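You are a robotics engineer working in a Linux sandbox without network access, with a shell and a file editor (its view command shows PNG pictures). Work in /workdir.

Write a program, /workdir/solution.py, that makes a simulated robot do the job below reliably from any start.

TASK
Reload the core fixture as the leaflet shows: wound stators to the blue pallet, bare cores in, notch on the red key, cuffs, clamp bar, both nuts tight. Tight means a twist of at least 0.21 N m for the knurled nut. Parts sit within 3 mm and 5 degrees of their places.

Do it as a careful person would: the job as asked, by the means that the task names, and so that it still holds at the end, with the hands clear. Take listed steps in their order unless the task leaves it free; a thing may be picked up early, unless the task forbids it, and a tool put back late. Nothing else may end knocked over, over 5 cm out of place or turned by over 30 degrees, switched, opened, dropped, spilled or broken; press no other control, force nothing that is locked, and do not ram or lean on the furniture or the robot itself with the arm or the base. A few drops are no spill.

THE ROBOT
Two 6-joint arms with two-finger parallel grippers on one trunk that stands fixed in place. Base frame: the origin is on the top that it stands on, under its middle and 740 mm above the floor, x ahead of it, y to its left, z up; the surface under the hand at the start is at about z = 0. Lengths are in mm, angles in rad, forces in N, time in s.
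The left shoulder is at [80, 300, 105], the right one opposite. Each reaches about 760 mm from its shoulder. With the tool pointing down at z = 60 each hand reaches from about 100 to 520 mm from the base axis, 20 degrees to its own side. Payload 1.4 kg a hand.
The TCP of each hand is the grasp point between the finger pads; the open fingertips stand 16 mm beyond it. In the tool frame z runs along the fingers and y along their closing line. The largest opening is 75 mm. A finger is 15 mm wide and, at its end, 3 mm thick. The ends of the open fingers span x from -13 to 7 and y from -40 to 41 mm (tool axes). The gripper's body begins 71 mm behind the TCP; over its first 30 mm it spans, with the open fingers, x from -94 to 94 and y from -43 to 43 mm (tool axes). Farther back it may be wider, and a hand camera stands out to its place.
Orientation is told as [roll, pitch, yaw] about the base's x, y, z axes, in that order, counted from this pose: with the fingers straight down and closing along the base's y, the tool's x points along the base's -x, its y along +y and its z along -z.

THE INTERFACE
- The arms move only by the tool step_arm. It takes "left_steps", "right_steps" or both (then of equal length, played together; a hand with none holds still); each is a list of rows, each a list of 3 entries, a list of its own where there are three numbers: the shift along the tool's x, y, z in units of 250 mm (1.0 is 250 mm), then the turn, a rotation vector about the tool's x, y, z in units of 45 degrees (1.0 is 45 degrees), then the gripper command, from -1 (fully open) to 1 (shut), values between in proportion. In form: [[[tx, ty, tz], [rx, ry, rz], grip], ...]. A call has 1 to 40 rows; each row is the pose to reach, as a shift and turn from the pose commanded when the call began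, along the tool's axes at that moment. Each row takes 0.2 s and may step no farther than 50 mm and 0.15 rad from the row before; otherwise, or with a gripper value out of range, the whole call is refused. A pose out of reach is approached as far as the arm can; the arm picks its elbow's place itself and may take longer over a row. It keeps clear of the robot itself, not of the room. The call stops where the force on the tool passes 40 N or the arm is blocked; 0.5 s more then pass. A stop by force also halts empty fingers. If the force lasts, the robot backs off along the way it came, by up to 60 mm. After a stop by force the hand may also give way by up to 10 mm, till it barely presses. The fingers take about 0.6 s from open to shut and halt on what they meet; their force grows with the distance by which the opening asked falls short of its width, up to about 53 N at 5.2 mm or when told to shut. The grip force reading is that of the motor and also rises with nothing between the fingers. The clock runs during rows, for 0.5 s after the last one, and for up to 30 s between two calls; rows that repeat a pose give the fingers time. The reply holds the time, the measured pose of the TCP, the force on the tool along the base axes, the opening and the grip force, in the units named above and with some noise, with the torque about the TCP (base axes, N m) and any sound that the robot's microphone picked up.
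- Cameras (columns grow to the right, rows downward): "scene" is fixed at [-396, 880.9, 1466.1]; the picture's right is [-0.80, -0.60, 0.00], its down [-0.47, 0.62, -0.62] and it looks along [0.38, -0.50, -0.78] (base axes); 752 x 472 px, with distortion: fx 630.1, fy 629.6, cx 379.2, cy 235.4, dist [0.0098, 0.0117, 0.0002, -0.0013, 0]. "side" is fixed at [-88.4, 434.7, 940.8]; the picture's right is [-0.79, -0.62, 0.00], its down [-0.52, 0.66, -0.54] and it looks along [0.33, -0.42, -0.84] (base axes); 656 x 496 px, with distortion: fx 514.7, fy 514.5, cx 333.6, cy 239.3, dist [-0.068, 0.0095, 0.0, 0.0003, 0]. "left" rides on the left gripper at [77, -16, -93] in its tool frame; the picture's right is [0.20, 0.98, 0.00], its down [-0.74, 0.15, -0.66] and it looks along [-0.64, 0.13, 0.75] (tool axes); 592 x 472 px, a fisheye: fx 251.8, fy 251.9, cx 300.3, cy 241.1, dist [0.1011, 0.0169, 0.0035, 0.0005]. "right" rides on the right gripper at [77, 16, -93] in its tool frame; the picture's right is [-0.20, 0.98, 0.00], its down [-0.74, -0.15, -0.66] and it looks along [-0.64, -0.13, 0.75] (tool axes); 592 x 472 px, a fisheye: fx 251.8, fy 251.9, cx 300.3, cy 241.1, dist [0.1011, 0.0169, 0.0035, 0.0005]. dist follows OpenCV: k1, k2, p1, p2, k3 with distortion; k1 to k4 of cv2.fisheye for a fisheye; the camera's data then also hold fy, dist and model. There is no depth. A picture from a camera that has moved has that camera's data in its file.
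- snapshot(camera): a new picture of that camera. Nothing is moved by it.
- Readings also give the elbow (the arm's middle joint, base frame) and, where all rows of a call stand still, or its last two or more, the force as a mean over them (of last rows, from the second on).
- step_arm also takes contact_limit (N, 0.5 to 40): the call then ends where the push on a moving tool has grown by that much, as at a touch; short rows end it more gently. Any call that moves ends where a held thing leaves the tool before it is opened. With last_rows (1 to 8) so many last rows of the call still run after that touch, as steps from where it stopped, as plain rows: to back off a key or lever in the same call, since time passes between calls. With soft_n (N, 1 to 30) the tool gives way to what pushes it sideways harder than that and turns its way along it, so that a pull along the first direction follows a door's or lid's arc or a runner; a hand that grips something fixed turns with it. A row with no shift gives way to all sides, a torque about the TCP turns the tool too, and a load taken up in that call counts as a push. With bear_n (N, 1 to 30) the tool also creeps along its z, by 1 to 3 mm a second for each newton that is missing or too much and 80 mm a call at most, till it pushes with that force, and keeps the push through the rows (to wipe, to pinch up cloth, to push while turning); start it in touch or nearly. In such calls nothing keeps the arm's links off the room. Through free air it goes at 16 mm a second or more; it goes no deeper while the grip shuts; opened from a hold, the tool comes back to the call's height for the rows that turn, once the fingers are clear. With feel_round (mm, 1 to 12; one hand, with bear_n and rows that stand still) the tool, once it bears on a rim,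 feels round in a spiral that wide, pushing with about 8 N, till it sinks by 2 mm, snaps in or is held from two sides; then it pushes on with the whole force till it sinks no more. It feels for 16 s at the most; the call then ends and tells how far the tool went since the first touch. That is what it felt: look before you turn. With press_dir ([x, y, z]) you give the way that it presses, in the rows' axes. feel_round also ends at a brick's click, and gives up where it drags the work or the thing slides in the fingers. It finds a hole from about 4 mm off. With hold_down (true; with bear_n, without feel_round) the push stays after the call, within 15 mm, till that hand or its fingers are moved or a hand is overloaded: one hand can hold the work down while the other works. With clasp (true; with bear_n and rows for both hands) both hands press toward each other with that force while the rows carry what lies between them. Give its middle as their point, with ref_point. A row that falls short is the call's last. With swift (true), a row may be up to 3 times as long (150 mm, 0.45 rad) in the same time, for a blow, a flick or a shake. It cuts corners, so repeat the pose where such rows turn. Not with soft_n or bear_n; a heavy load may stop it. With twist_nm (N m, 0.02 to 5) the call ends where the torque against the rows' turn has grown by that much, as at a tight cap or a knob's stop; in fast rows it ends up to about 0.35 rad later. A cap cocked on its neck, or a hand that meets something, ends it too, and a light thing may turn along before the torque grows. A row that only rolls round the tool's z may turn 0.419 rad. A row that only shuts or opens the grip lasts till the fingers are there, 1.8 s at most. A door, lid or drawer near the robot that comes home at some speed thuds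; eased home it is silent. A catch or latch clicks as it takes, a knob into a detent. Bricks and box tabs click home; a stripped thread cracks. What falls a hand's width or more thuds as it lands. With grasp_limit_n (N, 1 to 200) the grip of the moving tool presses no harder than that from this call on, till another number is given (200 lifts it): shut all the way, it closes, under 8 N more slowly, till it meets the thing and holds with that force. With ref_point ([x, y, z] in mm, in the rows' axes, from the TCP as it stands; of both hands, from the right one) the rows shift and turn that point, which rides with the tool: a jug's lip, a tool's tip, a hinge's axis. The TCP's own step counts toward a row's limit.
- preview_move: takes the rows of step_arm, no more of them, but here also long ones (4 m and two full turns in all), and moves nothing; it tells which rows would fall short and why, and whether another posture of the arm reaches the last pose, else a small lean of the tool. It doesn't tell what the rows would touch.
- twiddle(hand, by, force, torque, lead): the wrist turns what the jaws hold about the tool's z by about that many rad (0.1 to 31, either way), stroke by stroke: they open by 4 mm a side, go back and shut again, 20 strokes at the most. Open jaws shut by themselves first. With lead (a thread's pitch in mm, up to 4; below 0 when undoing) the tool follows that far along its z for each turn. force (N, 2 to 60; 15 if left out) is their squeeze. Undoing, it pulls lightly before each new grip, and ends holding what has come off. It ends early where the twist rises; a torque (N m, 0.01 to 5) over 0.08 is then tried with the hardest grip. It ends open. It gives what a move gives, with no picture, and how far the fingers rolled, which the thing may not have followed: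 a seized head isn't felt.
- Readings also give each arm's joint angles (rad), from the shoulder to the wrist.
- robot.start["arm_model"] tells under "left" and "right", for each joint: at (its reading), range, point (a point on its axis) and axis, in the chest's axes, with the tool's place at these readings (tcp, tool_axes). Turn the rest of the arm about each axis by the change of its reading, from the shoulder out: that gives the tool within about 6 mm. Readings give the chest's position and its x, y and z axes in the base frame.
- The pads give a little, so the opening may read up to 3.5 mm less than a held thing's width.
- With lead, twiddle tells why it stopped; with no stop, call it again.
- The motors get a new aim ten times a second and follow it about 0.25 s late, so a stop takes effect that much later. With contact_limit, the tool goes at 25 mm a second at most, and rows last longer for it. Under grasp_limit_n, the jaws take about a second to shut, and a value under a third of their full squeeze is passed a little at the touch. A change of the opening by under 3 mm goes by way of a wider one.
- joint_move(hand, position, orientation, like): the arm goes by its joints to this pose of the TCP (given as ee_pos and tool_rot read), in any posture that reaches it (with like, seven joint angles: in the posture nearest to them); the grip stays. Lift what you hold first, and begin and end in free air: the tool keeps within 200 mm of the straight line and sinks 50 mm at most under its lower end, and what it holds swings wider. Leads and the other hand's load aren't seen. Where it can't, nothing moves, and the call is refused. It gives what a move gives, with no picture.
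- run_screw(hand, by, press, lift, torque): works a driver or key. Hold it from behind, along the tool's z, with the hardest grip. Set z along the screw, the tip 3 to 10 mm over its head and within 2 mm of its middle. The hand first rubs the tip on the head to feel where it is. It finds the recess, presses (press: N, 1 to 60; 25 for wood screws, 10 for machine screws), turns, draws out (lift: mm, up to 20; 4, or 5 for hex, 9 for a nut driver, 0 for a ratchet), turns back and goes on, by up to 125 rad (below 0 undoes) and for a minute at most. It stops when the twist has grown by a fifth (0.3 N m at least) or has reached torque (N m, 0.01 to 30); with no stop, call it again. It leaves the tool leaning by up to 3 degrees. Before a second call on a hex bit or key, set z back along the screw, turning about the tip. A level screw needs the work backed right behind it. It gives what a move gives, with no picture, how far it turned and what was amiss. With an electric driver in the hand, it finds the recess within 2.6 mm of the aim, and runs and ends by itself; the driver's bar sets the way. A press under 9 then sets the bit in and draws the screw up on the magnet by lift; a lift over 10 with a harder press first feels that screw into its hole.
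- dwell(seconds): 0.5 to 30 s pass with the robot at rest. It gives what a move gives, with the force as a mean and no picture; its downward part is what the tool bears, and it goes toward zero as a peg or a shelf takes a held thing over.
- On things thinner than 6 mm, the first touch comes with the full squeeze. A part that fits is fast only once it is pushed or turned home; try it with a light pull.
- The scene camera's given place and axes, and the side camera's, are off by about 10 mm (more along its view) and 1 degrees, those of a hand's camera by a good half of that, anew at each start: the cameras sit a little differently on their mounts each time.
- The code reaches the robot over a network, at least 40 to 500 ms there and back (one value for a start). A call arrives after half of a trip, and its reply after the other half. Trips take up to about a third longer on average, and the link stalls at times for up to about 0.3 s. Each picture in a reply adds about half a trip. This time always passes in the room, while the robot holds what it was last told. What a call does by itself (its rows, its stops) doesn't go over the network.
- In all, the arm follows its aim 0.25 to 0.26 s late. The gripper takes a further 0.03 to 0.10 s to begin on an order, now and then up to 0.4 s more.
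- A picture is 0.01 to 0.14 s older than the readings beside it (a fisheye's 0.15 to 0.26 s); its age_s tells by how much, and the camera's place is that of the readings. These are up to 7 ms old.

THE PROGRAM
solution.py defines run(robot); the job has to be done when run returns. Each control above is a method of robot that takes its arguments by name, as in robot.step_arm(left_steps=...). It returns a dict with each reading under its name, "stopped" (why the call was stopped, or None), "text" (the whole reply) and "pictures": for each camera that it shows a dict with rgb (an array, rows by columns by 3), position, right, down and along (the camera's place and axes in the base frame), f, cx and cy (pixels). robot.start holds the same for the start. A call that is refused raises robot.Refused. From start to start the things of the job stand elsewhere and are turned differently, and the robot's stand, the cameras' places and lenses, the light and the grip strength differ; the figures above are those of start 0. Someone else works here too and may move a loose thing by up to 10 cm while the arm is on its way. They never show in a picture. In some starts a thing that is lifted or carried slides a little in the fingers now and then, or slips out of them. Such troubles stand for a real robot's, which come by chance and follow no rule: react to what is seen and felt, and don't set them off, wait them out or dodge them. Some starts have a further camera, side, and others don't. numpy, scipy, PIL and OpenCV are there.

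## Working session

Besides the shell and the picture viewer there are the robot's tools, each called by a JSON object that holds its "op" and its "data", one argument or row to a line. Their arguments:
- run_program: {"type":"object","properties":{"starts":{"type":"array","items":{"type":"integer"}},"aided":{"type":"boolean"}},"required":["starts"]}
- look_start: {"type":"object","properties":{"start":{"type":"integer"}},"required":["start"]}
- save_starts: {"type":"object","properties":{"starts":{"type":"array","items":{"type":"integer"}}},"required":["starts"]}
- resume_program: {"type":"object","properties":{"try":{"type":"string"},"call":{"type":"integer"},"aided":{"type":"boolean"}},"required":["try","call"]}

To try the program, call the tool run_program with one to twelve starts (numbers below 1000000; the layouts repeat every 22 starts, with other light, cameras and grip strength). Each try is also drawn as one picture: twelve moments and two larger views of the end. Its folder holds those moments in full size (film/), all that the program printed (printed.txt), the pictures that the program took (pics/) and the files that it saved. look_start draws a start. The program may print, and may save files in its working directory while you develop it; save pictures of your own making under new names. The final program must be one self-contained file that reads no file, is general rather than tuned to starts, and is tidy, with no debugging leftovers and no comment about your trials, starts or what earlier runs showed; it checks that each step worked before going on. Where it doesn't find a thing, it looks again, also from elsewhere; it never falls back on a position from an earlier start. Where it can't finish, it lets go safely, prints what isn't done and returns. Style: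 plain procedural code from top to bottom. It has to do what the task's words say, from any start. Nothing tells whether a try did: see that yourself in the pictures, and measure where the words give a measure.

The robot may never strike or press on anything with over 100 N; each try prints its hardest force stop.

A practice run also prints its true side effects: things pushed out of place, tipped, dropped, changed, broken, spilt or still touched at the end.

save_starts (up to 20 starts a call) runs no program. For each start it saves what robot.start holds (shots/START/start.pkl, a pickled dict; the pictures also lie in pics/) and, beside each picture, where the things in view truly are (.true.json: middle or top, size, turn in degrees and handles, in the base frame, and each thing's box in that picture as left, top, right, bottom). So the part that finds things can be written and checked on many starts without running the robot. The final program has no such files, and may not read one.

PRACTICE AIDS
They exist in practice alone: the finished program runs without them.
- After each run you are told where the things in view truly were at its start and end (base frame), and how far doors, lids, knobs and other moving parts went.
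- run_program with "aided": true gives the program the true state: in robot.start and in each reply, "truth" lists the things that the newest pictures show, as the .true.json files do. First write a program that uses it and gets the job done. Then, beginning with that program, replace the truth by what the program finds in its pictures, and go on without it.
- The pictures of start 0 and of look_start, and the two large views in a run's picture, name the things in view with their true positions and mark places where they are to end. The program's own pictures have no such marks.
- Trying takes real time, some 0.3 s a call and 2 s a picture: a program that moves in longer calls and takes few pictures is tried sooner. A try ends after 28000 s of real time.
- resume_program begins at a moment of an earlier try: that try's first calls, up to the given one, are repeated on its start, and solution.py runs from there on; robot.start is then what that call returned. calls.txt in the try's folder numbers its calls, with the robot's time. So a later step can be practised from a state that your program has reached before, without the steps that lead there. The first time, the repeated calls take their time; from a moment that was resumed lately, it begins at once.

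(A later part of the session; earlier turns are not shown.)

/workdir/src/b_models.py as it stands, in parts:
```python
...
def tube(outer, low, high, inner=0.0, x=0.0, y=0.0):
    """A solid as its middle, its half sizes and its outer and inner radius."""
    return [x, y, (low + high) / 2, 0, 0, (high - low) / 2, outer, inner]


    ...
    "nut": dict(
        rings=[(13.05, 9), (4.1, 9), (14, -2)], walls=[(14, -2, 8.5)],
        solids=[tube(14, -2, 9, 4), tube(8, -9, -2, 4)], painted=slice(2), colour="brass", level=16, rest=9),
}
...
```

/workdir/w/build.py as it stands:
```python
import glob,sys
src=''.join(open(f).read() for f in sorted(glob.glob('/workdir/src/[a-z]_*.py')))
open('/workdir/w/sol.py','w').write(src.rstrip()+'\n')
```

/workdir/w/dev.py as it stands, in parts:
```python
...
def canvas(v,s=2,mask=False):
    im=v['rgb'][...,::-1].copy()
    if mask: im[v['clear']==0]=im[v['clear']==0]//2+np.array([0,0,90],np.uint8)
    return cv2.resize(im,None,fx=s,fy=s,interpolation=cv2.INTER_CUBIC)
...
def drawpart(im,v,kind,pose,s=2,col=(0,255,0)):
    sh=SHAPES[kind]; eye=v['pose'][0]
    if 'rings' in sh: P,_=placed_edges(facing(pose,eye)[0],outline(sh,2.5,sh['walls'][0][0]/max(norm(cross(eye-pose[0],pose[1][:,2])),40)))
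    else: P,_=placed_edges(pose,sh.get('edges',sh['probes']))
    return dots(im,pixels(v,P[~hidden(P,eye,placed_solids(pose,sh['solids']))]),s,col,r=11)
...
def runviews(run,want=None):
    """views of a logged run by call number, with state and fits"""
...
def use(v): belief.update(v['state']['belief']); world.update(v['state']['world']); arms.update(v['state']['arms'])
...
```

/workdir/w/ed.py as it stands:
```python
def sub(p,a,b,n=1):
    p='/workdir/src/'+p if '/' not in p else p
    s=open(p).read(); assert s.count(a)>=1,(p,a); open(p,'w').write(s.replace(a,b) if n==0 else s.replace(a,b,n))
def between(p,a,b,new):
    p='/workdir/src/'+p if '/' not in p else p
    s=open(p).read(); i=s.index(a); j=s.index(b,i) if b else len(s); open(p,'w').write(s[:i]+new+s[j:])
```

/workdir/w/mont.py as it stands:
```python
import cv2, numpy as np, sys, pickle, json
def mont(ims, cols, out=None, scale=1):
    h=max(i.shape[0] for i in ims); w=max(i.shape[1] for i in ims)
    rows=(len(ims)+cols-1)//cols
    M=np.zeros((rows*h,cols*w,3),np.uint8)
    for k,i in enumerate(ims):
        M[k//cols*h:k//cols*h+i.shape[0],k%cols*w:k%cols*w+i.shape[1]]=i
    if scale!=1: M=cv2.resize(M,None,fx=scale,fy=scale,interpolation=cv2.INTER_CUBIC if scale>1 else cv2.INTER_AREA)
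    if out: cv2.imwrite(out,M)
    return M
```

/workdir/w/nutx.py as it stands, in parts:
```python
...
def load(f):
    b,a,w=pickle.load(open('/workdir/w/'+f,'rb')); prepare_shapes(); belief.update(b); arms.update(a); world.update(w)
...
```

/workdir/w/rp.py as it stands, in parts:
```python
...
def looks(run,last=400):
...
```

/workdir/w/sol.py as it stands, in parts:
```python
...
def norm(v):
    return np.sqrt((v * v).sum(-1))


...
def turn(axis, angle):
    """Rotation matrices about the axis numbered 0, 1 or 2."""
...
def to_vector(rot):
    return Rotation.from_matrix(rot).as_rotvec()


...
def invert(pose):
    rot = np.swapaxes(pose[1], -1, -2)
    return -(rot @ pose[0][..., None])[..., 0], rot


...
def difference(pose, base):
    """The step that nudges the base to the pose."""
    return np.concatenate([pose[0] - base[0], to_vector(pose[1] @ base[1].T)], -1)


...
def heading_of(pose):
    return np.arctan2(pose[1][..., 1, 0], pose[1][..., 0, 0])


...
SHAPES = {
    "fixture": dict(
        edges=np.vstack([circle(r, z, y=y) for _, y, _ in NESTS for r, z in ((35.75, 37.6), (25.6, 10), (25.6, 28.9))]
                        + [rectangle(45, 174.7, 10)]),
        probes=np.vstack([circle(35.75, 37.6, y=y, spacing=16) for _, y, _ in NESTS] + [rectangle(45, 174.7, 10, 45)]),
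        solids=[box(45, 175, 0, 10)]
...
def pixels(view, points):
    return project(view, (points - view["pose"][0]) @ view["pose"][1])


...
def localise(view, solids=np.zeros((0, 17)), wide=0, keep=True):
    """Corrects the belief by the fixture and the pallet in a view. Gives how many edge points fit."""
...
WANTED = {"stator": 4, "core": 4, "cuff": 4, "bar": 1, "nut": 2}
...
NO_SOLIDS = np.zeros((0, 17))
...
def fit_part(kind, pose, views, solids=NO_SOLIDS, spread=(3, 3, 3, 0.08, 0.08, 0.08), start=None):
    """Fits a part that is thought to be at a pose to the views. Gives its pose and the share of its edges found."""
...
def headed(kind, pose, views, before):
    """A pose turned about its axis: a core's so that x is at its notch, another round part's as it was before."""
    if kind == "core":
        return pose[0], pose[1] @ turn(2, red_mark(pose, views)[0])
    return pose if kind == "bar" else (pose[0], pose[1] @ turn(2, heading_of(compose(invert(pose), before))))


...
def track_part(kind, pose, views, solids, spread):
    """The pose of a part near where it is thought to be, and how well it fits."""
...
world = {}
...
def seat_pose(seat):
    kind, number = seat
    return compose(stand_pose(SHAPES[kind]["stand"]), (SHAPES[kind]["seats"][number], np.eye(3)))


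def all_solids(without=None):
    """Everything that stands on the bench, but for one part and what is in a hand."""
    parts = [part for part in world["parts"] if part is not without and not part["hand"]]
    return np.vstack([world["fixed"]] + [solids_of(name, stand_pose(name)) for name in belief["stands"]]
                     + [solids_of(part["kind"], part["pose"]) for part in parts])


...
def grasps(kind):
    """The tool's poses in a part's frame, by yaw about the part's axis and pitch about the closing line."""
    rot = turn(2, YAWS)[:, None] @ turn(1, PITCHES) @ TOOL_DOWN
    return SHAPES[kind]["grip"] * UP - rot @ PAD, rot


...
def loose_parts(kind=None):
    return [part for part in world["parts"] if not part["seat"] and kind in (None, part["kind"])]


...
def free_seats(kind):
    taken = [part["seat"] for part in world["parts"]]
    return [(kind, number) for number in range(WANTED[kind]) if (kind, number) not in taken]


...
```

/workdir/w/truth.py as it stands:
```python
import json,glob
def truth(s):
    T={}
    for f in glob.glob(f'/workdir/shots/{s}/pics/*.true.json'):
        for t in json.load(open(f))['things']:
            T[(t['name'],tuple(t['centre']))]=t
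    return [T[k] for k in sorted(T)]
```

```bash
cd /workdir; grep -v "stops so far" runs/016_start110/trace.txt | cut -c1-215 | head -125
```

```text
[229] plan nut [ 506.1 -356.2    8.5] t0 y35 right c5 seat ('nut', 1) th0.0 
[231]  find True s0.76 d [-1.8  0.6  0.9] r [ 0. -0. -0.] t0 loc[175. 128.   2.]
[231] plan nut [ 504.3 -355.6    9.4] t0 y35 right c-0 seat ('nut', 1) th0.0 
[233]  shut at [-1.3 -1.1 -2.5]
[234]  width 26.7
[235] stroke [ 2.4 -1.7]
[237]  hold s0.35 d [-2.8 -0.1 -0.7] r [-0.   0.5  0. ] loc[144.  95.   1.] now [-5.2 -0.  31.3] r[   0    0 -130]
[237] hover [-5.2 -0.  31.3] tilt0 yaw140 F [0.7 0.5 0.8] T [-0.01, -0.02, 0.02] w26.7 g53 lag [  6  11  14 -16   1   1] T[-83.0 -3.0 116.0] y-127 t1
[240]   wobble True [ 1.4 -0.2  4.4] r[   0    0 -131] F [-0.9  0.1 -0.9] w26.7
[240] wobbled [ 1.4 -0.2  4.4] tilt0 yaw140 F [-0.9  0.1 -0.9] T [0.04, -0.03, -0.02] w26.7 g53 lag [-1 -3  0 -7  7 -7] T[-83.0 0.0 90.0] y-128 t0
[241]     T[-83.0 0.0 90.0] y-128 t0
[242] first True [-1.3  0.9  3.7] tilt0 yaw-98 F [1.5 1.5 1.1] T [0.1, -0.14, 0.04] w26.9 g27 lag [  4 -17  14 -10   6  23] T[-83.0 0.0 89.0] y-6 t0
[243] pull [-0.9 -0.7  4.2] tilt1 yaw-98 F [ -2.7  -2.7 -13.1] T [0.15, 0.02, 0.04] w26.9 g27 lag [  0 -25 -43  36   5  13] T[-83.0 0.0 89.0] y-7 t0
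[244] back [-0.5  0.6  4.2] tilt0 yaw-98 F [ 0.9  1.3 -3.1] T [0.01, 0.02, 0.07] w26.9 g27 lag [ -6 -24  -5  -5 -12   7] T[-83.0 0.0 89.0] y-7 t0
[246]  open [-2.8  1.1  3.8] tilt1 yaw140 F [0.5 3.7 1.1] T [-0.07, 0.05, -0.04] w43.5 g0 lag [-10 -24  15 -11  -5 -19] T[-83.0 0.0 89.0] y-6 t0
[247]     T[-83.0 0.0 89.0] y-6 t0
[248]  shut [-3.1 -0.3  2.2] tilt1 yaw140 F [ 0.   2.9 -1.1] T [-0.06, -0.01, -0.04] w26.9 g25 lag [ -7 -23   9 -10  -3 -12] T[-83.0 0.0 89.0] y-6 t0
[249] turn 0 True by 4.15 [ 0.6 -2.4  1.8] tilt1 yaw-98 F [3.4 1.8 1.2] T [0.1, -0.16, 0.11] w26.8 g25 lag [  4 -20   7  -7   1  22] T[-83.0 0.0 89.0] y114 t0
[251]  open [-3.4  0.9  3.3] tilt1 yaw140 F [1.  4.2 1.4] T [-0.03, 0.0, -0.05] w43.9 g0 lag [-11 -25  19 -16  -4 -23] T[-83.0 0.0 89.0] y114 t0
[252]  shut [-2.1 -0.2  3. ] tilt1 yaw140 F [0.4 3.  2. ] T [0.0, -0.04, 0.0] w26.9 g25 lag [ -5 -21  13 -13  -3  -6] T[-83.0 0.0 89.0] y114 t0
[253] turn 1 True by 4.15 [ 0.2 -1.6  2.5] tilt1 yaw-98 F [2.1 4.2 1.6] T [-0.08, -0.02, 0.06] w26.8 g25 lag [  3 -22  15 -12   2  24] T[-83.0 0.0 88.0] y-126 t0
[255]  open [-3.9 -0.2  3. ] tilt1 yaw140 F [1.2 4.4 1. ] T [-0.03, -0.02, -0.04] w43.6 g0 lag [-11 -20  14 -16  -4 -23] T[-83.0 0.0 88.0] y-126 t0
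[257] turn 2 True by 4.15 [ 0.8 -2.5  2.3] tilt1 yaw-98 F [2.8 1.5 0.9] T [0.1, -0.1, 0.05] w26.8 g25 lag [  5 -15   9  -9   0  26] T[-83.0 0.0 87.0] y-5 t0
[259]  open [-3.1  0.3  2. ] tilt1 yaw140 F [1.3 4.1 1.2] T [-0.05, 0.03, -0.03] w43.9 g0 lag [-10 -22  15 -15  -6 -18] T[-83.0 0.0 87.0] y-5 t0
[260]     T[-83.0 0.0 87.0] y-5 t0
[262] turn 3 True by 4.15 [ 0.4 -1.7  1.1] tilt1 yaw-98 F [2.8 2.7 1.3] T [0.1, -0.16, 0.12] w27.2 g25 lag [  4 -22  15 -13   3  25] T[-83.0 0.0 86.0] y116 t0
[264]  open [-2.7  0.7  0.8] tilt1 yaw140 F [0.5 4.7 1.8] T [-0.03, 0.0, -0.06] w44.1 g0 lag [ -9 -25  19 -16  -5 -19] T[-83.0 0.0 86.0] y116 t0
[266] turn 4 True by 4.15 [ 0.1 -1.4  0. ] tilt1 yaw-97 F [2.4 2.4 1.3] T [0.15, -0.18, 0.05] w27.1 g26 lag [  4 -24  17 -14   6  27] T[-83.0 0.0 85.0] y-123 t0
[268]  open [-2.1  0.1  1.2] tilt0 yaw140 F [0.6 4.8 0.9] T [-0.04, 0.04, -0.02] w44.0 g0 lag [ -8 -22  19 -17  -4 -20] T[-83.0 0.0 85.0] y-123 t0
[270] turn 5 True by 4.15 [ 0.3 -1.4 -0.1] tilt0 yaw-98 F [2.7 2.5 1.1] T [0.04, -0.12, 0.08] w26.9 g25 lag [  6 -22  16 -13   8  27] T[-83.0 0.0 84.0] y-2 t0
[272]  open [-2.  -0.8 -0.8] tilt1 yaw140 F [0.4 4.2 1.6] T [-0.04, -0.01, -0.08] w44.1 g0 lag [ -8 -21  12 -13  -5 -19] T[-83.0 0.0 84.0] y-3 t0
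[273]     T[-83.0 0.0 84.0] y-3 t0
[275] turn 6 True by 4.15 [-0.  -1.1 -1.8] tilt0 yaw-98 F [2.7 2.9 0.8] T [0.12, -0.22, 0.08] w27.1 g25 lag [  4 -18   8  -5   0  22] T[-83.0 0.0 84.0] y119 t0
[277]  open [-2.7  0.4 -1.3] tilt1 yaw140 F [1.8 3.9 1. ] T [-0.03, -0.01, -0.01] w43.8 g0 lag [ -9 -23  17 -15  -6 -21] T[-83.0 0.0 84.0] y119 t0
[279] turn 7 True by 4.13 [-0.  -0.8 -2.3] tilt1 yaw-97 F [2.7 1.5 1.8] T [0.07, -0.07, 0.34] w26.2 g23 lag [  0 -17   9  -1  -1  39] T[-83.0 0.0 83.0] y-99 t0
[281]  open [-3.   0.7 -2.2] tilt1 yaw140 F [0.6 4.1 0.8] T [-0.08, 0.02, -0.07] w43.8 g0 lag [-10 -24  16 -14  -6 -20] T[-83.0 0.0 83.0] y-100 t0
[283] STOPPED step_arm stopped in row 20 (right hand): the held thing left the tool; the commanded pose is now the measured one
[283] step_arm stopped in row 20 (right hand): the held thing left the tool; the commanded pose is now the measured one
[283] turn 8 False by 2.04 [10.5 18.1 -0.4] tilt5 yaw23 F [ 0.2  1.4 -0.2] T [0.0, -0.02, -0.02] w0.0 g41 lag [0 0 0 0 0 0] T[-83.0 0.0 83.0] y-106 t0
[285]  open [-1.1 -2.7 -2.5] tilt1 yaw143 F [0.5 4.5 1.1] T [0.01, 0.06, -0.08] w44.1 g0 lag [ -4 -18   7 -23   2  48] T[-83.0 0.0 83.0] y-106 t0
[286]     T[-83.0 0.0 83.0] y-106 t0
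[288] STOPPED step_arm stopped in row 15 (right hand): the held thing left the tool; the commanded pose is now the measured one
[288] step_arm stopped in row 15 (right hand): the held thing left the tool; the commanded pose is now the measured one
[288] turn 9 False by 1.53 [-1.9 21.1 -1.5] tilt4 yaw56 F [1.9 3.1 0.9] T [0.07, 0.0, -0.02] w0.0 g16 lag [0 0 0 0 0 0] T[-83.0 0.0 83.0] y-106 t0
[289]  extra 0.02 [-0.8 21.4 -2.6] tilt4 yaw59 F [2.  3.1 1.5] T [-0.02, 0.0, 0.04] w0.0 g41 lag [-2 -1 -3  3 -1 60] T[-83.0 0.0 83.0] y-106 t0
[290]  extra 0.04 [-0.8 21.5 -2.8] tilt4 yaw59 F [1.1 1.7 0.4] T [0.0, 0.04, -0.05] w0.0 g41 lag [ 0 -1  0  0  1 43] T[-83.0 0.0 83.0] y-106 t0
[291]  extra 0.06 [-1.  21.6 -3.1] tilt4 yaw59 F [1.9 2.6 1.2] T [-0.07, 0.05, 0.01] w0.0 g40 lag [-1  0 -1  1  0 59] T[-83.0 0.0 83.0] y-106 t0
[292]  extra 0.08 [-1.6 21.5 -3.2] tilt4 yaw59 F [0.9 2.3 0.7] T [-0.03, 0.05, 0.04] w0.0 g41 lag [ 0  0 -1  1  0 71] T[-83.0 0.0 83.0] y-106 t0
[293]  extra 0.12 [-3.7 21.3 -3.4] tilt4 yaw55 F [1.9 1.  1.4] T [0.0, 0.03, 0.07] w0.0 g41 lag [ 0  0  0  1 -2 66] T[-83.0 0.0 83.0] y-106 t0
[294]  extra 0.20 [-9.7 20.4 -3.6] tilt4 yaw48 F [2.  1.8 0.5] T [0.05, 0.01, 0.01] w0.0 g41 lag [ 0  1 -2 -1 -1 65] T[-83.0 0.0 83.0] y-106 t0
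[298]     T[-83.0 0.0 83.0] y-106 t0
[298]  find True s0.40 d [ 0.   0.5 -1.2] r [ 0.8 -0.5  0. ] t1 loc[123. 105.   0.]
[298] SEATED nut tight 0.40 free 0.40 [ 0.   0.5 -1.2] [ 0.8 -0.5  0. ] tw-0.0
[298] plan nut [ 183.3 -289.6   10.2] t0 y-44 right c7 seat ('nut', 0) th0.0 
[301]  find True s0.77 d [-2.1 -0.  -1. ] r [0. 0. 0.] t0 loc[133.  83.   0.]
[301] plan nut [ 181.2 -289.6    9.2] t0 y-44 right c2 seat ('nut', 0) th0.0 
[304]  shut at [-0.7  0.8  0.3]
[305]  width 27.0
[306] stroke [ 0.  -4.2]
[308]  hold s0.34 d [-3.4 -0.2  4. ] r [ 0.1  0.7 -0. ] loc[214. 138.   1.] now [-5.7  0.7 26.1] r[ 0  0 69]
[308] hover [-5.7  0.7 26.1] tilt1 yaw-0 F [-0.3 -1.2  1.9] T [-0.04, 0.04, -0.06] w27.0 g21 lag [  6   8  13 -18  -2  -9] T[85.0 -2.0 112.0] y-150 t1 T[-83.0 0.0 83.0] y-106 t0
[311]   wobble True [ 0.4 -0.8  7.1] r[ 0 -1 69] F [-1.3 -0.9  2.2] w26.7
[311] wobbled [ 0.4 -0.8  7.1] tilt1 yaw0 F [-1.3 -0.9  2.2] T [0.02, 0.01, -0.05] w26.7 g25 lag [-1 17  4 -7  0 -5] T[85.0 -0.0 90.0] y-154 t0 T[-83.0 0.0 83.0] y-106 t0
[312]     T[85.0 -0.0 90.0] y-154 t0 T[-83.0 0.0 83.0] y-106 t0
[313] first True [-0.7  1.   6.1] tilt1 yaw123 F [0.8 0.6 3. ] T [0.01, -0.24, 0.08] w26.5 g52 lag [ 1 -7 16  7 12 24] T[85.0 -0.0 89.0] y-32 t0 T[-83.0 0.0 83.0] y-106 t0
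[314] pull [-1.  -0.1  6.8] tilt1 yaw122 F [-3.  -1.2 -8. ] T [0.21, -0.32, 0.06] w26.5 g52 lag [  2   3 -36  28  14  17] T[85.0 -0.0 89.0] y-33 t0 T[-83.0 0.0 83.0] y-106 t0
[315] back [-0.8  0.3  6.5] tilt0 yaw122 F [3.7 0.4 2.5] T [-0.08, 0.33, 0.11] w26.5 g52 lag [  4 -15  13 -12  15  16] T[85.0 -0.0 89.0] y-33 t0 T[-83.0 0.0 83.0] y-106 t0
[317]  open [-2.1  0.3  6.9] tilt0 yaw-0 F [1.5 2.3 1.6] T [0.04, -0.05, -0.04] w44.4 g0 lag [ -8 -13  15   5  -6 -21] T[85.0 -0.0 89.0] y-33 t0 T[-83.0 0.0 83.0] y-106 t0
[318]     T[85.0 -0.0 89.0] y-33 t0 T[-83.0 0.0 83.0] y-106 t0
[319]  shut [-2.   0.3  6.7] tilt0 yaw0 F [1.5 3.5 1.3] T [-0.06, -0.11, -0.04] w26.4 g53 lag [ -6 -11  13   6  -5  -7] T[85.0 -0.0 89.0] y-33 t0 T[-83.0 0.0 83.0] y-106 t0
[320] turn 0 True by 4.15 [-0.1 -1.6  5.6] tilt0 yaw123 F [1.1 1.9 1.2] T [-0.05, -0.28, 0.06] w26.4 g53 lag [  5 -12  13  11   5  29] T[85.0 -0.0 89.0] y89 t0 T[-83.0 0.0 83.0] y-106 t0
[322]  open [-2.   0.1  4.9] tilt0 yaw-0 F [-0.2  2.8  0.9] T [0.0, -0.07, -0.04] w44.3 g0 lag [ -8 -14  12   8  -7 -17] T[85.0 -0.0 89.0] y88 t0 T[-83.0 0.0 83.0] y-106 t0
[323]  shut [-2.   0.   4.9] tilt0 yaw0 F [1.4 3.1 2.1] T [-0.03, -0.05, -0.04] w26.3 g53 lag [ -5 -14  11   7  -5  -8] T[85.0 -0.0 89.0] y88 t0 T[-83.0 0.0 83.0] y-106 t0
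[324] turn 1 True by 4.15 [-0.5 -1.2  4. ] tilt0 yaw122 F [2.  1.  1.7] T [-0.04, -0.16, 0.05] w26.4 g53 lag [  4 -12   9  13   7  22] T[85.0 -0.0 88.0] y-151 t0 T[-83.0 0.0 83.0] y-106 t0
[326]  open [-2.2  0.8  4.4] tilt0 yaw-0 F [0.8 2.3 0.8] T [0.01, -0.04, -0.05] w44.0 g0 lag [-13 -15  13   8  -9 -24] T[85.0 -0.0 88.0] y-151 t0 T[-83.0 0.0 83.0] y-106 t0
[328] turn 2 True by 4.15 [-0.3 -1.7  3.3] tilt0 yaw123 F [2.1 1.3 1.1] T [-0.03, -0.36, 0.1] w26.7 g52 lag [  8 -11   8  15   9  33] T[85.0 -0.0 87.0] y-30 t0 T[-83.0 0.0 83.0] y-106 t0
[330]  open [-2.   1.3  4.1] tilt0 yaw-0 F [0.3 4.  0.8] T [0.03, -0.02, -0.01] w44.2 g0 lag [-11 -10  11  11  -6 -21] T[85.0 -0.0 87.0] y-30 t0 T[-83.0 0.0 83.0] y-106 t0
[331]     T[85.0 -0.0 87.0] y-30 t0 T[-83.0 0.0 83.0] y-106 t0
[333] turn 3 True by 4.15 [-0.5 -2.1  3.2] tilt0 yaw123 F [1.1 1.2 1.2] T [0.05, -0.4, 0.05] w26.4 g53 lag [  6 -12  13   9   6  31] T[85.0 -0.0 86.0] y91 t0 T[-83.0 0.0 83.0] y-106 t0
[335]  open [-1.5  1.4  4.4] tilt0 yaw-0 F [0.1 3.2 2. ] T [0.0, -0.02, -0.06] w44.4 g0 lag [-10 -18  22   3  -6 -21] T[85.0 -0.0 86.0] y91 t0 T[-83.0 0.0 83.0] y-106 t0
[337] STOPPED step_arm stopped in row 34 (right hand): the torque grew by the amount asked; the commanded pose is now the measured one
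[337] step_arm stopped in row 34 (right hand): the torque grew by the amount asked; the commanded pose is now the measured one
[337] turn 4 False by 3.89 [ 0.6 -1.6  3.8] tilt1 yaw137 F [-0.3  0.5  0.5] T [-0.09, 0.34, -0.06] w26.4 g53 lag [0 0 0 0 0 0] T[85.0 -0.0 85.0] y-133 t0 T[-83.0 0.0 83.0] y-106 t0
[339]  open [-2.5 -0.1  1.4] tilt1 yaw2 F [0.1 3.9 1.1] T [0.02, -0.03, -0.04] w44.1 g0 lag [ -4 -12   9   2  -5  29] T[85.0 -0.0 85.0] y-132 t0 T[-83.0 0.0 83.0] y-106 t0
[340]     T[85.0 -0.0 85.0] y-132 t0 T[-83.0 0.0 83.0] y-106 t0
[342] turn 5 True by 4.15 [-0.6 -2.   0.7] tilt0 yaw125 F [ 1.3  1.  -0.3] T [0.06, -0.42, 0.05] w26.6 g53 lag [  8 -23  18  11   6  77] T[85.0 -0.0 85.0] y-9 t0 T[-83.0 0.0 83.0] y-106 t0
[344]  open [-2.8 -0.9  1.5] tilt0 yaw2 F [0.2 2.9 1.1] T [0.0, 0.0, -0.02] w44.1 g0 lag [-1 -4  7  1 -4 30] T[85.0 -0.0 85.0] y-9 t0 T[-83.0 0.0 83.0] y-106 t0
[345]     T[85.0 -0.0 85.0] y-9 t0 T[-83.0 0.0 83.0] y-106 t0
[347] turn 6 True by 4.16 [-0.3 -1.9  0.8] tilt0 yaw125 F [2.1 0.3 0.5] T [0.04, -0.22, 0.08] w26.6 g53 lag [  5 -19  18  10   3  64] T[85.0 -0.0 84.0] y114 t0 T[-83.0 0.0 83.0] y-106 t0
[349]  open [-2.7  0.5 -0.4] tilt1 yaw2 F [0.4 3.5 1.5] T [0.01, -0.01, -0.08] w44.3 g0 lag [ -4 -12   9   3  -3  26] T[85.0 -0.0 84.0] y114 t0 T[-83.0 0.0 83.0] y-106 t0
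[350]     T[85.0 -0.0 84.0] y114 t0 T[-83.0 0.0 83.0] y-106 t0
[352] turn 7 True by 4.14 [-0.1 -2.2 -1.2] tilt1 yaw126 F [ 4.3  1.6 -0.1] T [-0.03, -0.02, 0.31] w26.3 g52 lag [  7 -25  18  14   2  86] T[85.0 -0.0 83.0] y-120 t0 T[-83.0 0.0 83.0] y-106 t0
[354]  open [-2.6 -0.2 -0.1] tilt1 yaw2 F [1.1 3.  0.3] T [0.0, -0.02, -0.04] w44.1 g0 lag [ -3 -12  13  -2  -4  25] T[85.0 -0.0 83.0] y-120 t0 T[-83.0 0.0 83.0] y-106 t0
[355]     T[85.0 -0.0 83.0] y-120 t0 T[-83.0 0.0 83.0] y-106 t0
[357] STOPPED step_arm stopped in row 10 (right hand): the torque grew by the amount asked; the commanded pose is now the measured one
[357] step_arm stopped in row 10 (right hand): the torque grew by the amount asked; the commanded pose is now the measured one
[357] turn 8 False by 0.96 [-0.5  1.8 -0.5] tilt1 yaw-52 F [ 0.   0.9 -0.2] T [0.01, -0.23, -0.17] w26.3 g53 lag [0 0 0 0 0 0] T[85.0 -0.0 83.0] y-174 t0 T[-83.0 0.0 83.0] y-106 t0
[358]  extra 0.02 [-0.5  1.6 -0.5] tilt1 yaw-52 F [-0.9  0.4 -0.7] T [0.03, -0.38, 0.01] w26.3 g53 lag [ 1  1 -1  0  0 21] T[85.0 -0.0 83.0] y-174 t0 T[-83.0 0.0 83.0] y-106 t0
[359]  extra 0.04 [-0.5  1.5 -0.5] tilt1 yaw-53 F [-1.   0.3  0.6] T [0.06, -0.3, 0.16] w26.3 g53 lag [ 0  0  0  0  0 38] T[85.0 -0.0 83.0] y-174 t0 T[-83.0 0.0 83.0] y-106 t0
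[360]  extra 0.06 [-0.6  1.6 -0.4] tilt1 yaw-53 F [ 0.3 -0.1  0.9] T [0.05, -0.09, 0.25] w26.3 g54 lag [ 0  0  1  0  0 58] T[85.0 -0.0 83.0] y-174 t0 T[-83.0 0.0 83.0] y-106 t0
[361]  extra 0.08 [-0.8  1.8 -0.4] tilt1 yaw-53 F [1.4 0.  0.2] T [0.08, 0.13, 0.39] w26.3 g53 lag [-1  0  0  0  0 77] T[85.0 -0.0 83.0] y-174 t0 T[-83.0 0.0 83.0] y-106 t0
[362]  extra 0.12 [-1.4  2.1 -0.6] tilt1 yaw-53 F [2.6 0.  0.6] T [0.11, 0.2, 0.64] w26.3 g53 lag [ -3   1  -2   2  -1 111] T[85.0 -0.0 83.0] y-175 t0 T[-83.0 0.0 83.0] y-106 t0
[363]  extra 0.20 [-1.7  2.8 -0.9] tilt0 yaw-57 F [ 3.8 -0.4 -0.2] T [0.02, 0.33, 0.7] w26.9 g53 lag [  0  -1   0  12  -6 123] T[85.0 -0.0 83.0] y-175 t0 T[-83.0 0.0 83.0] y-106 t0
[367]     T[85.0 -0.0 83.0] y-175 t0 T[-83.0 0.0 83.0] y-106 t0
[367]  find True s0.58 d [-0.2 -0.2  0. ] r [ 0.4 -1.6 -0. ] t2 loc[219. 178.   0.]
[367] SEATED nut tight 0.58 free 0.58 [-0.2 -0.2  0. ] [ 0.4 -1.6 -0. ] tw-0.0
[367] end 728s real 14s cpu
```

```bash
cd /workdir/w
cat > t35.py <<'E'
from dev import *
V=runviews('016_start110',[237,308]); ims=[]
nom=invert((grasps('nut')[0][0,12],grasps('nut')[1][0,12]))
for n,d in ((237,[-1.4,0,-2.5]),(308,[0,0,0])):
    v=V[n]; use(v); inside=dict(v,pose=v['mount'],clear=v['lit']); true=(nom[0]+d,nom[1]); c=pixels(inside,true[0]); x,y=c.astype(int); s=6
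    for pose,col in ((true,(0,255,0)),(v['fits'][0][1],(255,0,255))):
        im=(255*(canvas(v,s)/255.)**.6).astype(np.uint8); drawpart(im,inside,'nut',pose,s,col); ims.append(im[(y-40)*s:(y+40)*s,(x-40)*s:(x+40)*s])
    for spread in ((3,1,3,.02,.07,.05),(1.5,1,1.5,.02,.03,.05)):
        p,e=fit_part('nut',true,[inside],NO_SOLIDS,spread); print(n,'fit',p[0]-true[0],np.degrees(to_vector(p[1]@true[1].T)),e)
        sh=SHAPES['nut']; col=sh['colour']; p,e=track_part('nut',true,[inside],NO_SOLIDS,spread); print('  track',p[0]-true[0],e)
mont(ims,4,'a.png')
E
python t35.py
```

```text
237 fit [-1.  -0.1  1.4] [-0.   0.7  0. ] 0.580803987081363
  track [-1.1 -0.1  1.4] 0.348532799127388
237 fit [-0.4 -0.1  0.6] [-0.   0.5  0. ] 0.5594792536768708
  track [-0.4 -0.1  0.6] 0.33663424954710824
308 fit [-1.4  0.   1.8] [ 0.1  1.1 -0. ] 0.4786694440104858
  track [-1.7 -0.   2. ] 0.30451809040442984
308 fit [-0.3  0.2  0.6] [ 0.2  0.2 -0. ] 0.44079786756139
  track [-0.5  0.2  0.7] 0.2636135220673533
```

View /workdir/w/a.png

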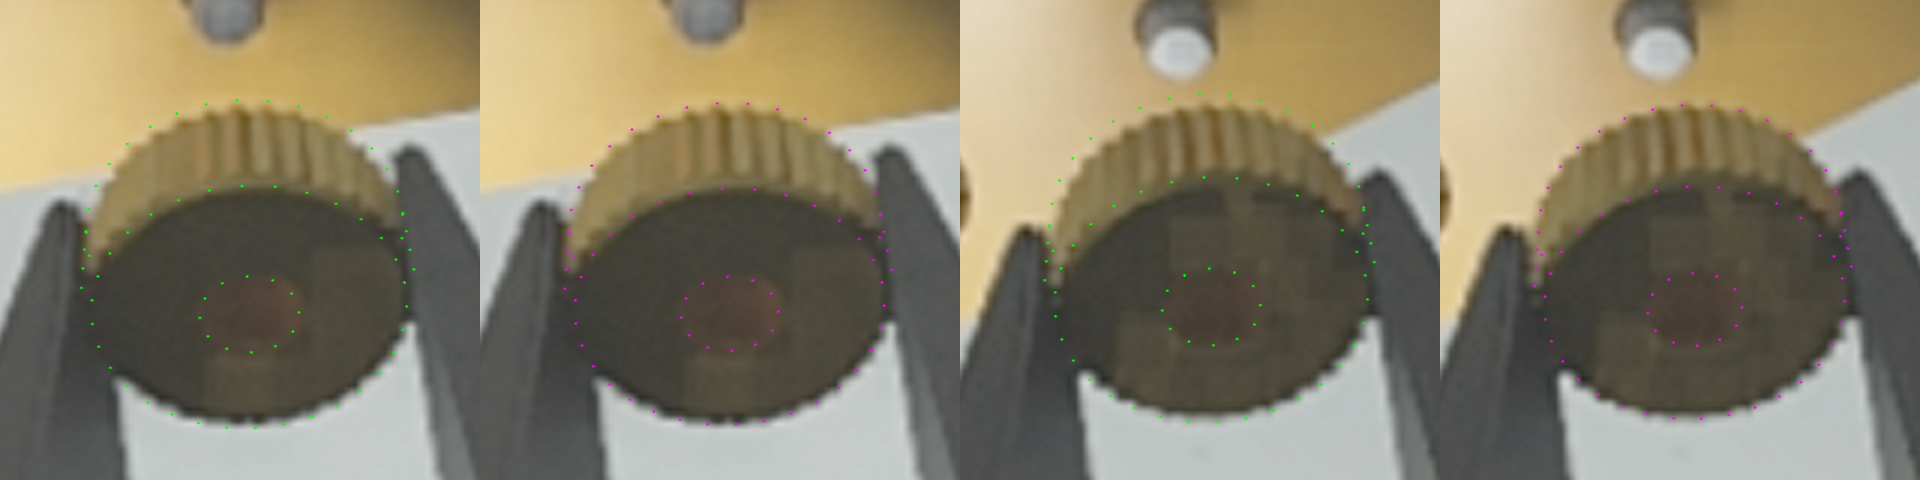

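```bash
cd /workdir/w; python - <<'E'
from ed import *
sub('b_models.py','rings=[(13.05, 9), (4.1, 9), (14, -2)], walls=[(14, -2, 8.5)]','rings=[(13.1, 9), (4.1, 9), (13.6, -1.7)], walls=[(13.8, -1.7, 8.5)]')
sub('b_models.py','solids=[tube(14, -2, 9, 4), tube(8, -9, -2, 4)]','solids=[tube(13.8, -1.7, 9, 4), tube(8, -9, -1.7, 4)]')
E
python t35.py; cat > t36.py <<'E'
from rp import *
import re
for run in sys.argv[1:]:
    L={int(m[1]):(m[3],not m[2]) for m in re.finditer(r'\[(\d+)\] (NOT )?SEATED (\w+)',open(f'/workdir/runs/{run}/trace.txt').read())}; out=[]
    for v in looks(run,420):
        localise(v,v['cover'])
        if v['n'] not in L: continue
        kind=L[v['n']][0]; part,seat=min(((p,s) for p in loose_parts(kind) for s in free_seats(kind)),key=lambda a:norm(a[0]['pose'][0]-seat_pose(a[1])[0]))
        for p in world['parts']:
            if p['seat']: p['pose']=seat_pose(p['seat'])
        goal=(seat_pose(seat)[0],seat_pose(seat)[1] if kind in('core','bar') else turn(2,heading_of(part['pose']))); S=all_solids(part)
        out.append((run,v['n'],kind,{k:v[k] for k in v if k not in('state',)},goal,S))
    pickle.dump(out,open(f'seat_{run}.pkl','wb'))
E
cat > t37.py <<'E'
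from dev import *
import glob
R=[r for f in sorted(glob.glob('seat_0*.pkl')) for r in pickle.load(open(f,'rb'))]
for kind in WANTED:
    print(kind)
    for run,n,k,v,goal,S in R:
        if k!=kind: continue
        pose,e=fit_part(kind,goal,[v],S,(.5,.5,.5,.008,.008,.008)); tw=np.degrees(difference(headed(kind,pose,[v],goal),goal)[5])
        p2,e2=track_part(kind,goal,[v],S,(2,2,3,.06,.06,.02)); d=difference(p2,goal); e2=fit_part(kind,p2,[v],S,(.2,.2,.2,.002,.002,.002))[1]
        print('  %s %3d loc%.2f tight %.2f tw%5.1f free %.2f'%(run[9:],n,v['fit'][1]/v['fit'][0],e,tw,e2),d[:3].round(1),np.degrees(d[3:5]).round(1))
E
(python t36.py 015_start131 015_start101 015_start110 & python t36.py 015_start100 015_start134; wait); python t37.py
```

```text
237 fit [-0.6 -0.1  1.1] [ 0.   1.2 -0. ] 0.6443343640851292
  track [-0.7 -0.1  1.1] 0.38642930447042134
237 fit [-0.4 -0.   0.6] [ 0.   0.7 -0. ] 0.6307077351780488
  track [-0.4 -0.   0.6] 0.3786637278648366
308 fit [-1.3  0.1  1.8] [ 0.1  1.2 -0. ] 0.5833877628868145
  track [-1.4  0.   1.8] 0.352005390284384
308 fit [-0.4  0.2  0.7] [ 0.2  0.3 -0. ] 0.5293000101094635
  track [-0.6  0.3  0.6] 0.32307387638297524
stator
  100  54 loc0.59 tight 0.62 tw -0.0 free 0.67 [-0.1 -0.8 -0. ] [-1.1 -0.6]
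  100  71 loc0.66 tight 0.60 tw  0.0 free 0.58 [ 0.3 -0.5  0.2] [-0.3  1.4]
  100  85 loc0.70 tight 0.59 tw -0.0 free 0.70 [ 0.7 -0.8 -0.1] [ 0.2 -0.8]
  100  99 loc0.72 tight 0.61 tw  0.0 free 0.70 [ 0.2 -1.1  0.4] [ 0.  -0.6]
  100 113 loc0.59 tight 0.65 tw -0.0 free 0.67 [-0.2 -0.  -0.2] [0.3 0.7]
  100 128 loc0.59 tight 0.70 tw -0.0 free 0.76 [ 0.5 -0.7  1.1] [-0.1  0.6]
  101  67 loc0.62 tight 0.58 tw -0.0 free 0.68 [-0.7 -0.5 -1.3] [1.3 1.1]
  101  81 loc0.62 tight 0.68 tw  0.0 free 0.73 [-0.4 -0.1  0.4] [-1.5 -0.5]
  101  96 loc0.60 tight 0.68 tw  0.0 free 0.68 [0.1 0.1 0.6] [-0.9 -0.3]
  101 110 loc0.55 tight 0.67 tw -0.0 free 0.72 [-0.2 -0.6  1.5] [-2.1 -0.6]
  101 126 loc0.75 tight 0.67 tw -0.0 free 0.74 [ 0.  -0.8  0.9] [ 0.2 -0.8]
  110  54 loc0.67 tight 0.62 tw  0.0 free 0.64 [-0.2 -0.2  0.5] [-0.6  0.5]
  110  68 loc0.67 tight 0.69 tw  0.0 free 0.70 [ 0.4  0.1 -0.5] [ 0.3 -0.5]
  110  82 loc0.65 tight 0.67 tw -0.0 free 0.71 [ 1.   0.1 -0. ] [ 0.1 -0.1]
  110  96 loc0.53 tight 0.65 tw -0.0 free 0.68 [ 0.8 -0.3  0.3] [-0.8  0.1]
  131  72 loc0.71 tight 0.69 tw -0.0 free 0.71 [ 0.3 -0.7  0.5] [ 0.3 -0.4]
  131  87 loc0.63 tight 0.55 tw  0.0 free 0.71 [ 1.1 -0.4 -0.3] [ 0.1 -0. ]
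  131 103 loc0.66 tight 0.67 tw  0.0 free 0.70 [ 0.5 -0.4  0.6] [0.2 1. ]
  131 117 loc0.66 tight 0.69 tw  0.0 free 0.72 [ 0.3 -0.5  0.2] [-0.6  0.9]
  131 131 loc0.56 tight 0.59 tw -0.0 free 0.65 [ 0.2 -0.6  1.3] [-1.6 -0.7]
  131 145 loc0.68 tight 0.61 tw  0.0 free 0.67 [ 0.2  0.6 -0.8] [ 1.3 -1.4]
  131 160 loc0.68 tight 0.78 tw  0.0 free 0.78 [-0.  -0.1  0. ] [-0.4  0.8]
  134  54 loc0.56 tight 0.68 tw -0.0 free 0.72 [-0.1 -0.7  0.9] [-0.3  0.9]
  134  75 loc0.62 tight 0.55 tw  0.0 free 0.66 [-0.  -0.1  0. ] [-2.3 -0.4]
  134  89 loc0.68 tight 0.54 tw -0.0 free 0.55 [ 0.5 -0.1 -0.3] [-0.7 -1.7]
  134 120 loc0.55 tight 0.71 tw  0.0 free 0.73 [-0.3 -0.5  1.2] [-0.3  0.4]
core
  100 143 loc0.68 tight 0.51 tw  0.4 free 0.53 [ 0.3 -0.3 -1.4] [-0.6  1.1]
  100 162 loc0.62 tight 0.50 tw -0.3 free 0.53 [ 0.2 -0.1 -1. ] [ 0.5 -0.2]
  100 177 loc0.71 tight 0.46 tw  0.5 free 0.47 [-0.5 -0.1 -0.5] [0.  1.3]
  100 192 loc0.67 tight 0.55 tw  0.0 free 0.58 [-0.1  0.1 -0.1] [ 1.5 -1.1]
  110 111 loc0.60 tight 0.44 tw -0.0 free 0.48 [-0.5 -0.7 -1.3] [0.1 0.2]
  110 126 loc0.63 tight 0.50 tw  0.9 free 0.51 [-0.5 -0.1 -0.6] [-0.6 -0.5]
  110 140 loc0.75 tight 0.53 tw -0.1 free 0.59 [-0.2  0.2 -1.2] [-0.1  1.5]
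  110 157 loc0.69 tight 0.60 tw -0.8 free 0.62 [-0.  -0.4 -0.2] [-0.9 -0.6]
  131 174 loc0.71 tight 0.47 tw  0.3 free 0.50 [-0.4  0.3 -0.8] [0.1 0.5]
  131 190 loc0.57 tight 0.51 tw  1.1 free 0.56 [-0.4  0.5 -0.8] [-0.8 -1.3]
  134 136 loc0.58 tight 0.40 tw  0.7 free 0.47 [ 0.8 -0.2 -1.5] [ 0.2 -1.6]
  134 151 loc0.62 tight 0.52 tw -0.8 free 0.55 [ 0.2  0.6 -1.6] [1. 0.]
  134 167 loc0.67 tight 0.60 tw  0.1 free 0.59 [-0.5  0.4 -0.5] [1.7 1. ]
  134 193 loc0.64 tight 0.62 tw  0.5 free 0.69 [-0.2  0.1 -2.3] [-0.5 -0.2]
  134 211 loc0.69 tight 0.54 tw  0.4 free 0.57 [-0.2 -0.7 -0.9] [0.3 0.5]
  134 267 loc0.76 tight 0.56 tw -0.0 free 0.59 [-0.1  0.1 -0.6] [-0.9  1.3]
cuff
  100 207 loc0.62 tight 0.77 tw  0.0 free 0.81 [-0.6  0.8  0.4] [-1.1 -0.1]
  100 229 loc0.72 tight 0.62 tw -0.0 free 0.64 [ 0.3 -0.5  0.2] [ 0.8 -0.6]
  100 244 loc0.69 tight 0.74 tw -0.0 free 0.78 [-0.3  1.   1.1] [-0.6  0.1]
  100 260 loc0.70 tight 0.61 tw  0.0 free 0.62 [ 0.3 -0.4  0.7] [0.7 0. ]
  110 171 loc0.81 tight 0.66 tw -0.0 free 0.67 [-0.2  0.3 -0.2] [ 0.1 -0.5]
  110 185 loc0.75 tight 0.82 tw  0.0 free 0.85 [-0.2  0.9  0.5] [-1.  -0.1]
  110 199 loc0.79 tight 0.63 tw  0.0 free 0.63 [-0.  -0.3  0. ] [1.6 0.5]
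  110 214 loc0.61 tight 0.72 tw -0.0 free 0.77 [-0.5  0.1  1.2] [-1.1  0.1]
  134 282 loc0.69 tight 0.72 tw  0.0 free 0.76 [-0.2  1.   1.1] [-0.7 -0.1]
  134 308 loc0.59 tight 0.68 tw -0.0 free 0.72 [0.6 0.5 1. ] [-0.8 -0.2]
  134 323 loc0.63 tight 0.76 tw  0.0 free 0.76 [0.4 0.  0.3] [-0.5  0.5]
  134 342 loc0.61 tight 0.70 tw -0.0 free 0.73 [0.7 0.2 0.6] [-1.  -0.2]
  134 357 loc0.74 tight 0.61 tw -0.0 free 0.63 [ 0.5  0.5 -0.3] [-0.  -0.3]
  134 372 loc0.70 tight 0.15 tw  0.0 free 0.19 [-1.   0.4  0.9] [-0.3 -0.1]
bar
  100 274 loc0.73 tight 0.82 tw  0.4 free 0.83 [-0.1  0.7  0.3] [-0.  -0.4]
  110 229 loc0.67 tight 0.87 tw -0.1 free 0.88 [-0.4  0.5  0.4] [ 0.  -0.1]
nut
  100 291 loc0.21 tight 0.12 tw  0.0 free 0.13 [-1.9 -1.5  0.5] [ 0.6 -0.8]
  100 324 loc0.74 tight 0.60 tw  0.0 free 0.70 [-0.3 -0.3  1.3] [ 0.5 -0.1]
  110 244 loc0.80 tight 0.29 tw -0.0 free 0.70 [ 1.  -1.   4.1] [-0.   0.7]
  110 299 loc0.69 tight 0.54 tw  0.0 free 0.76 [ 0.  -0.4  2.2] [-0.  -0.3]
```

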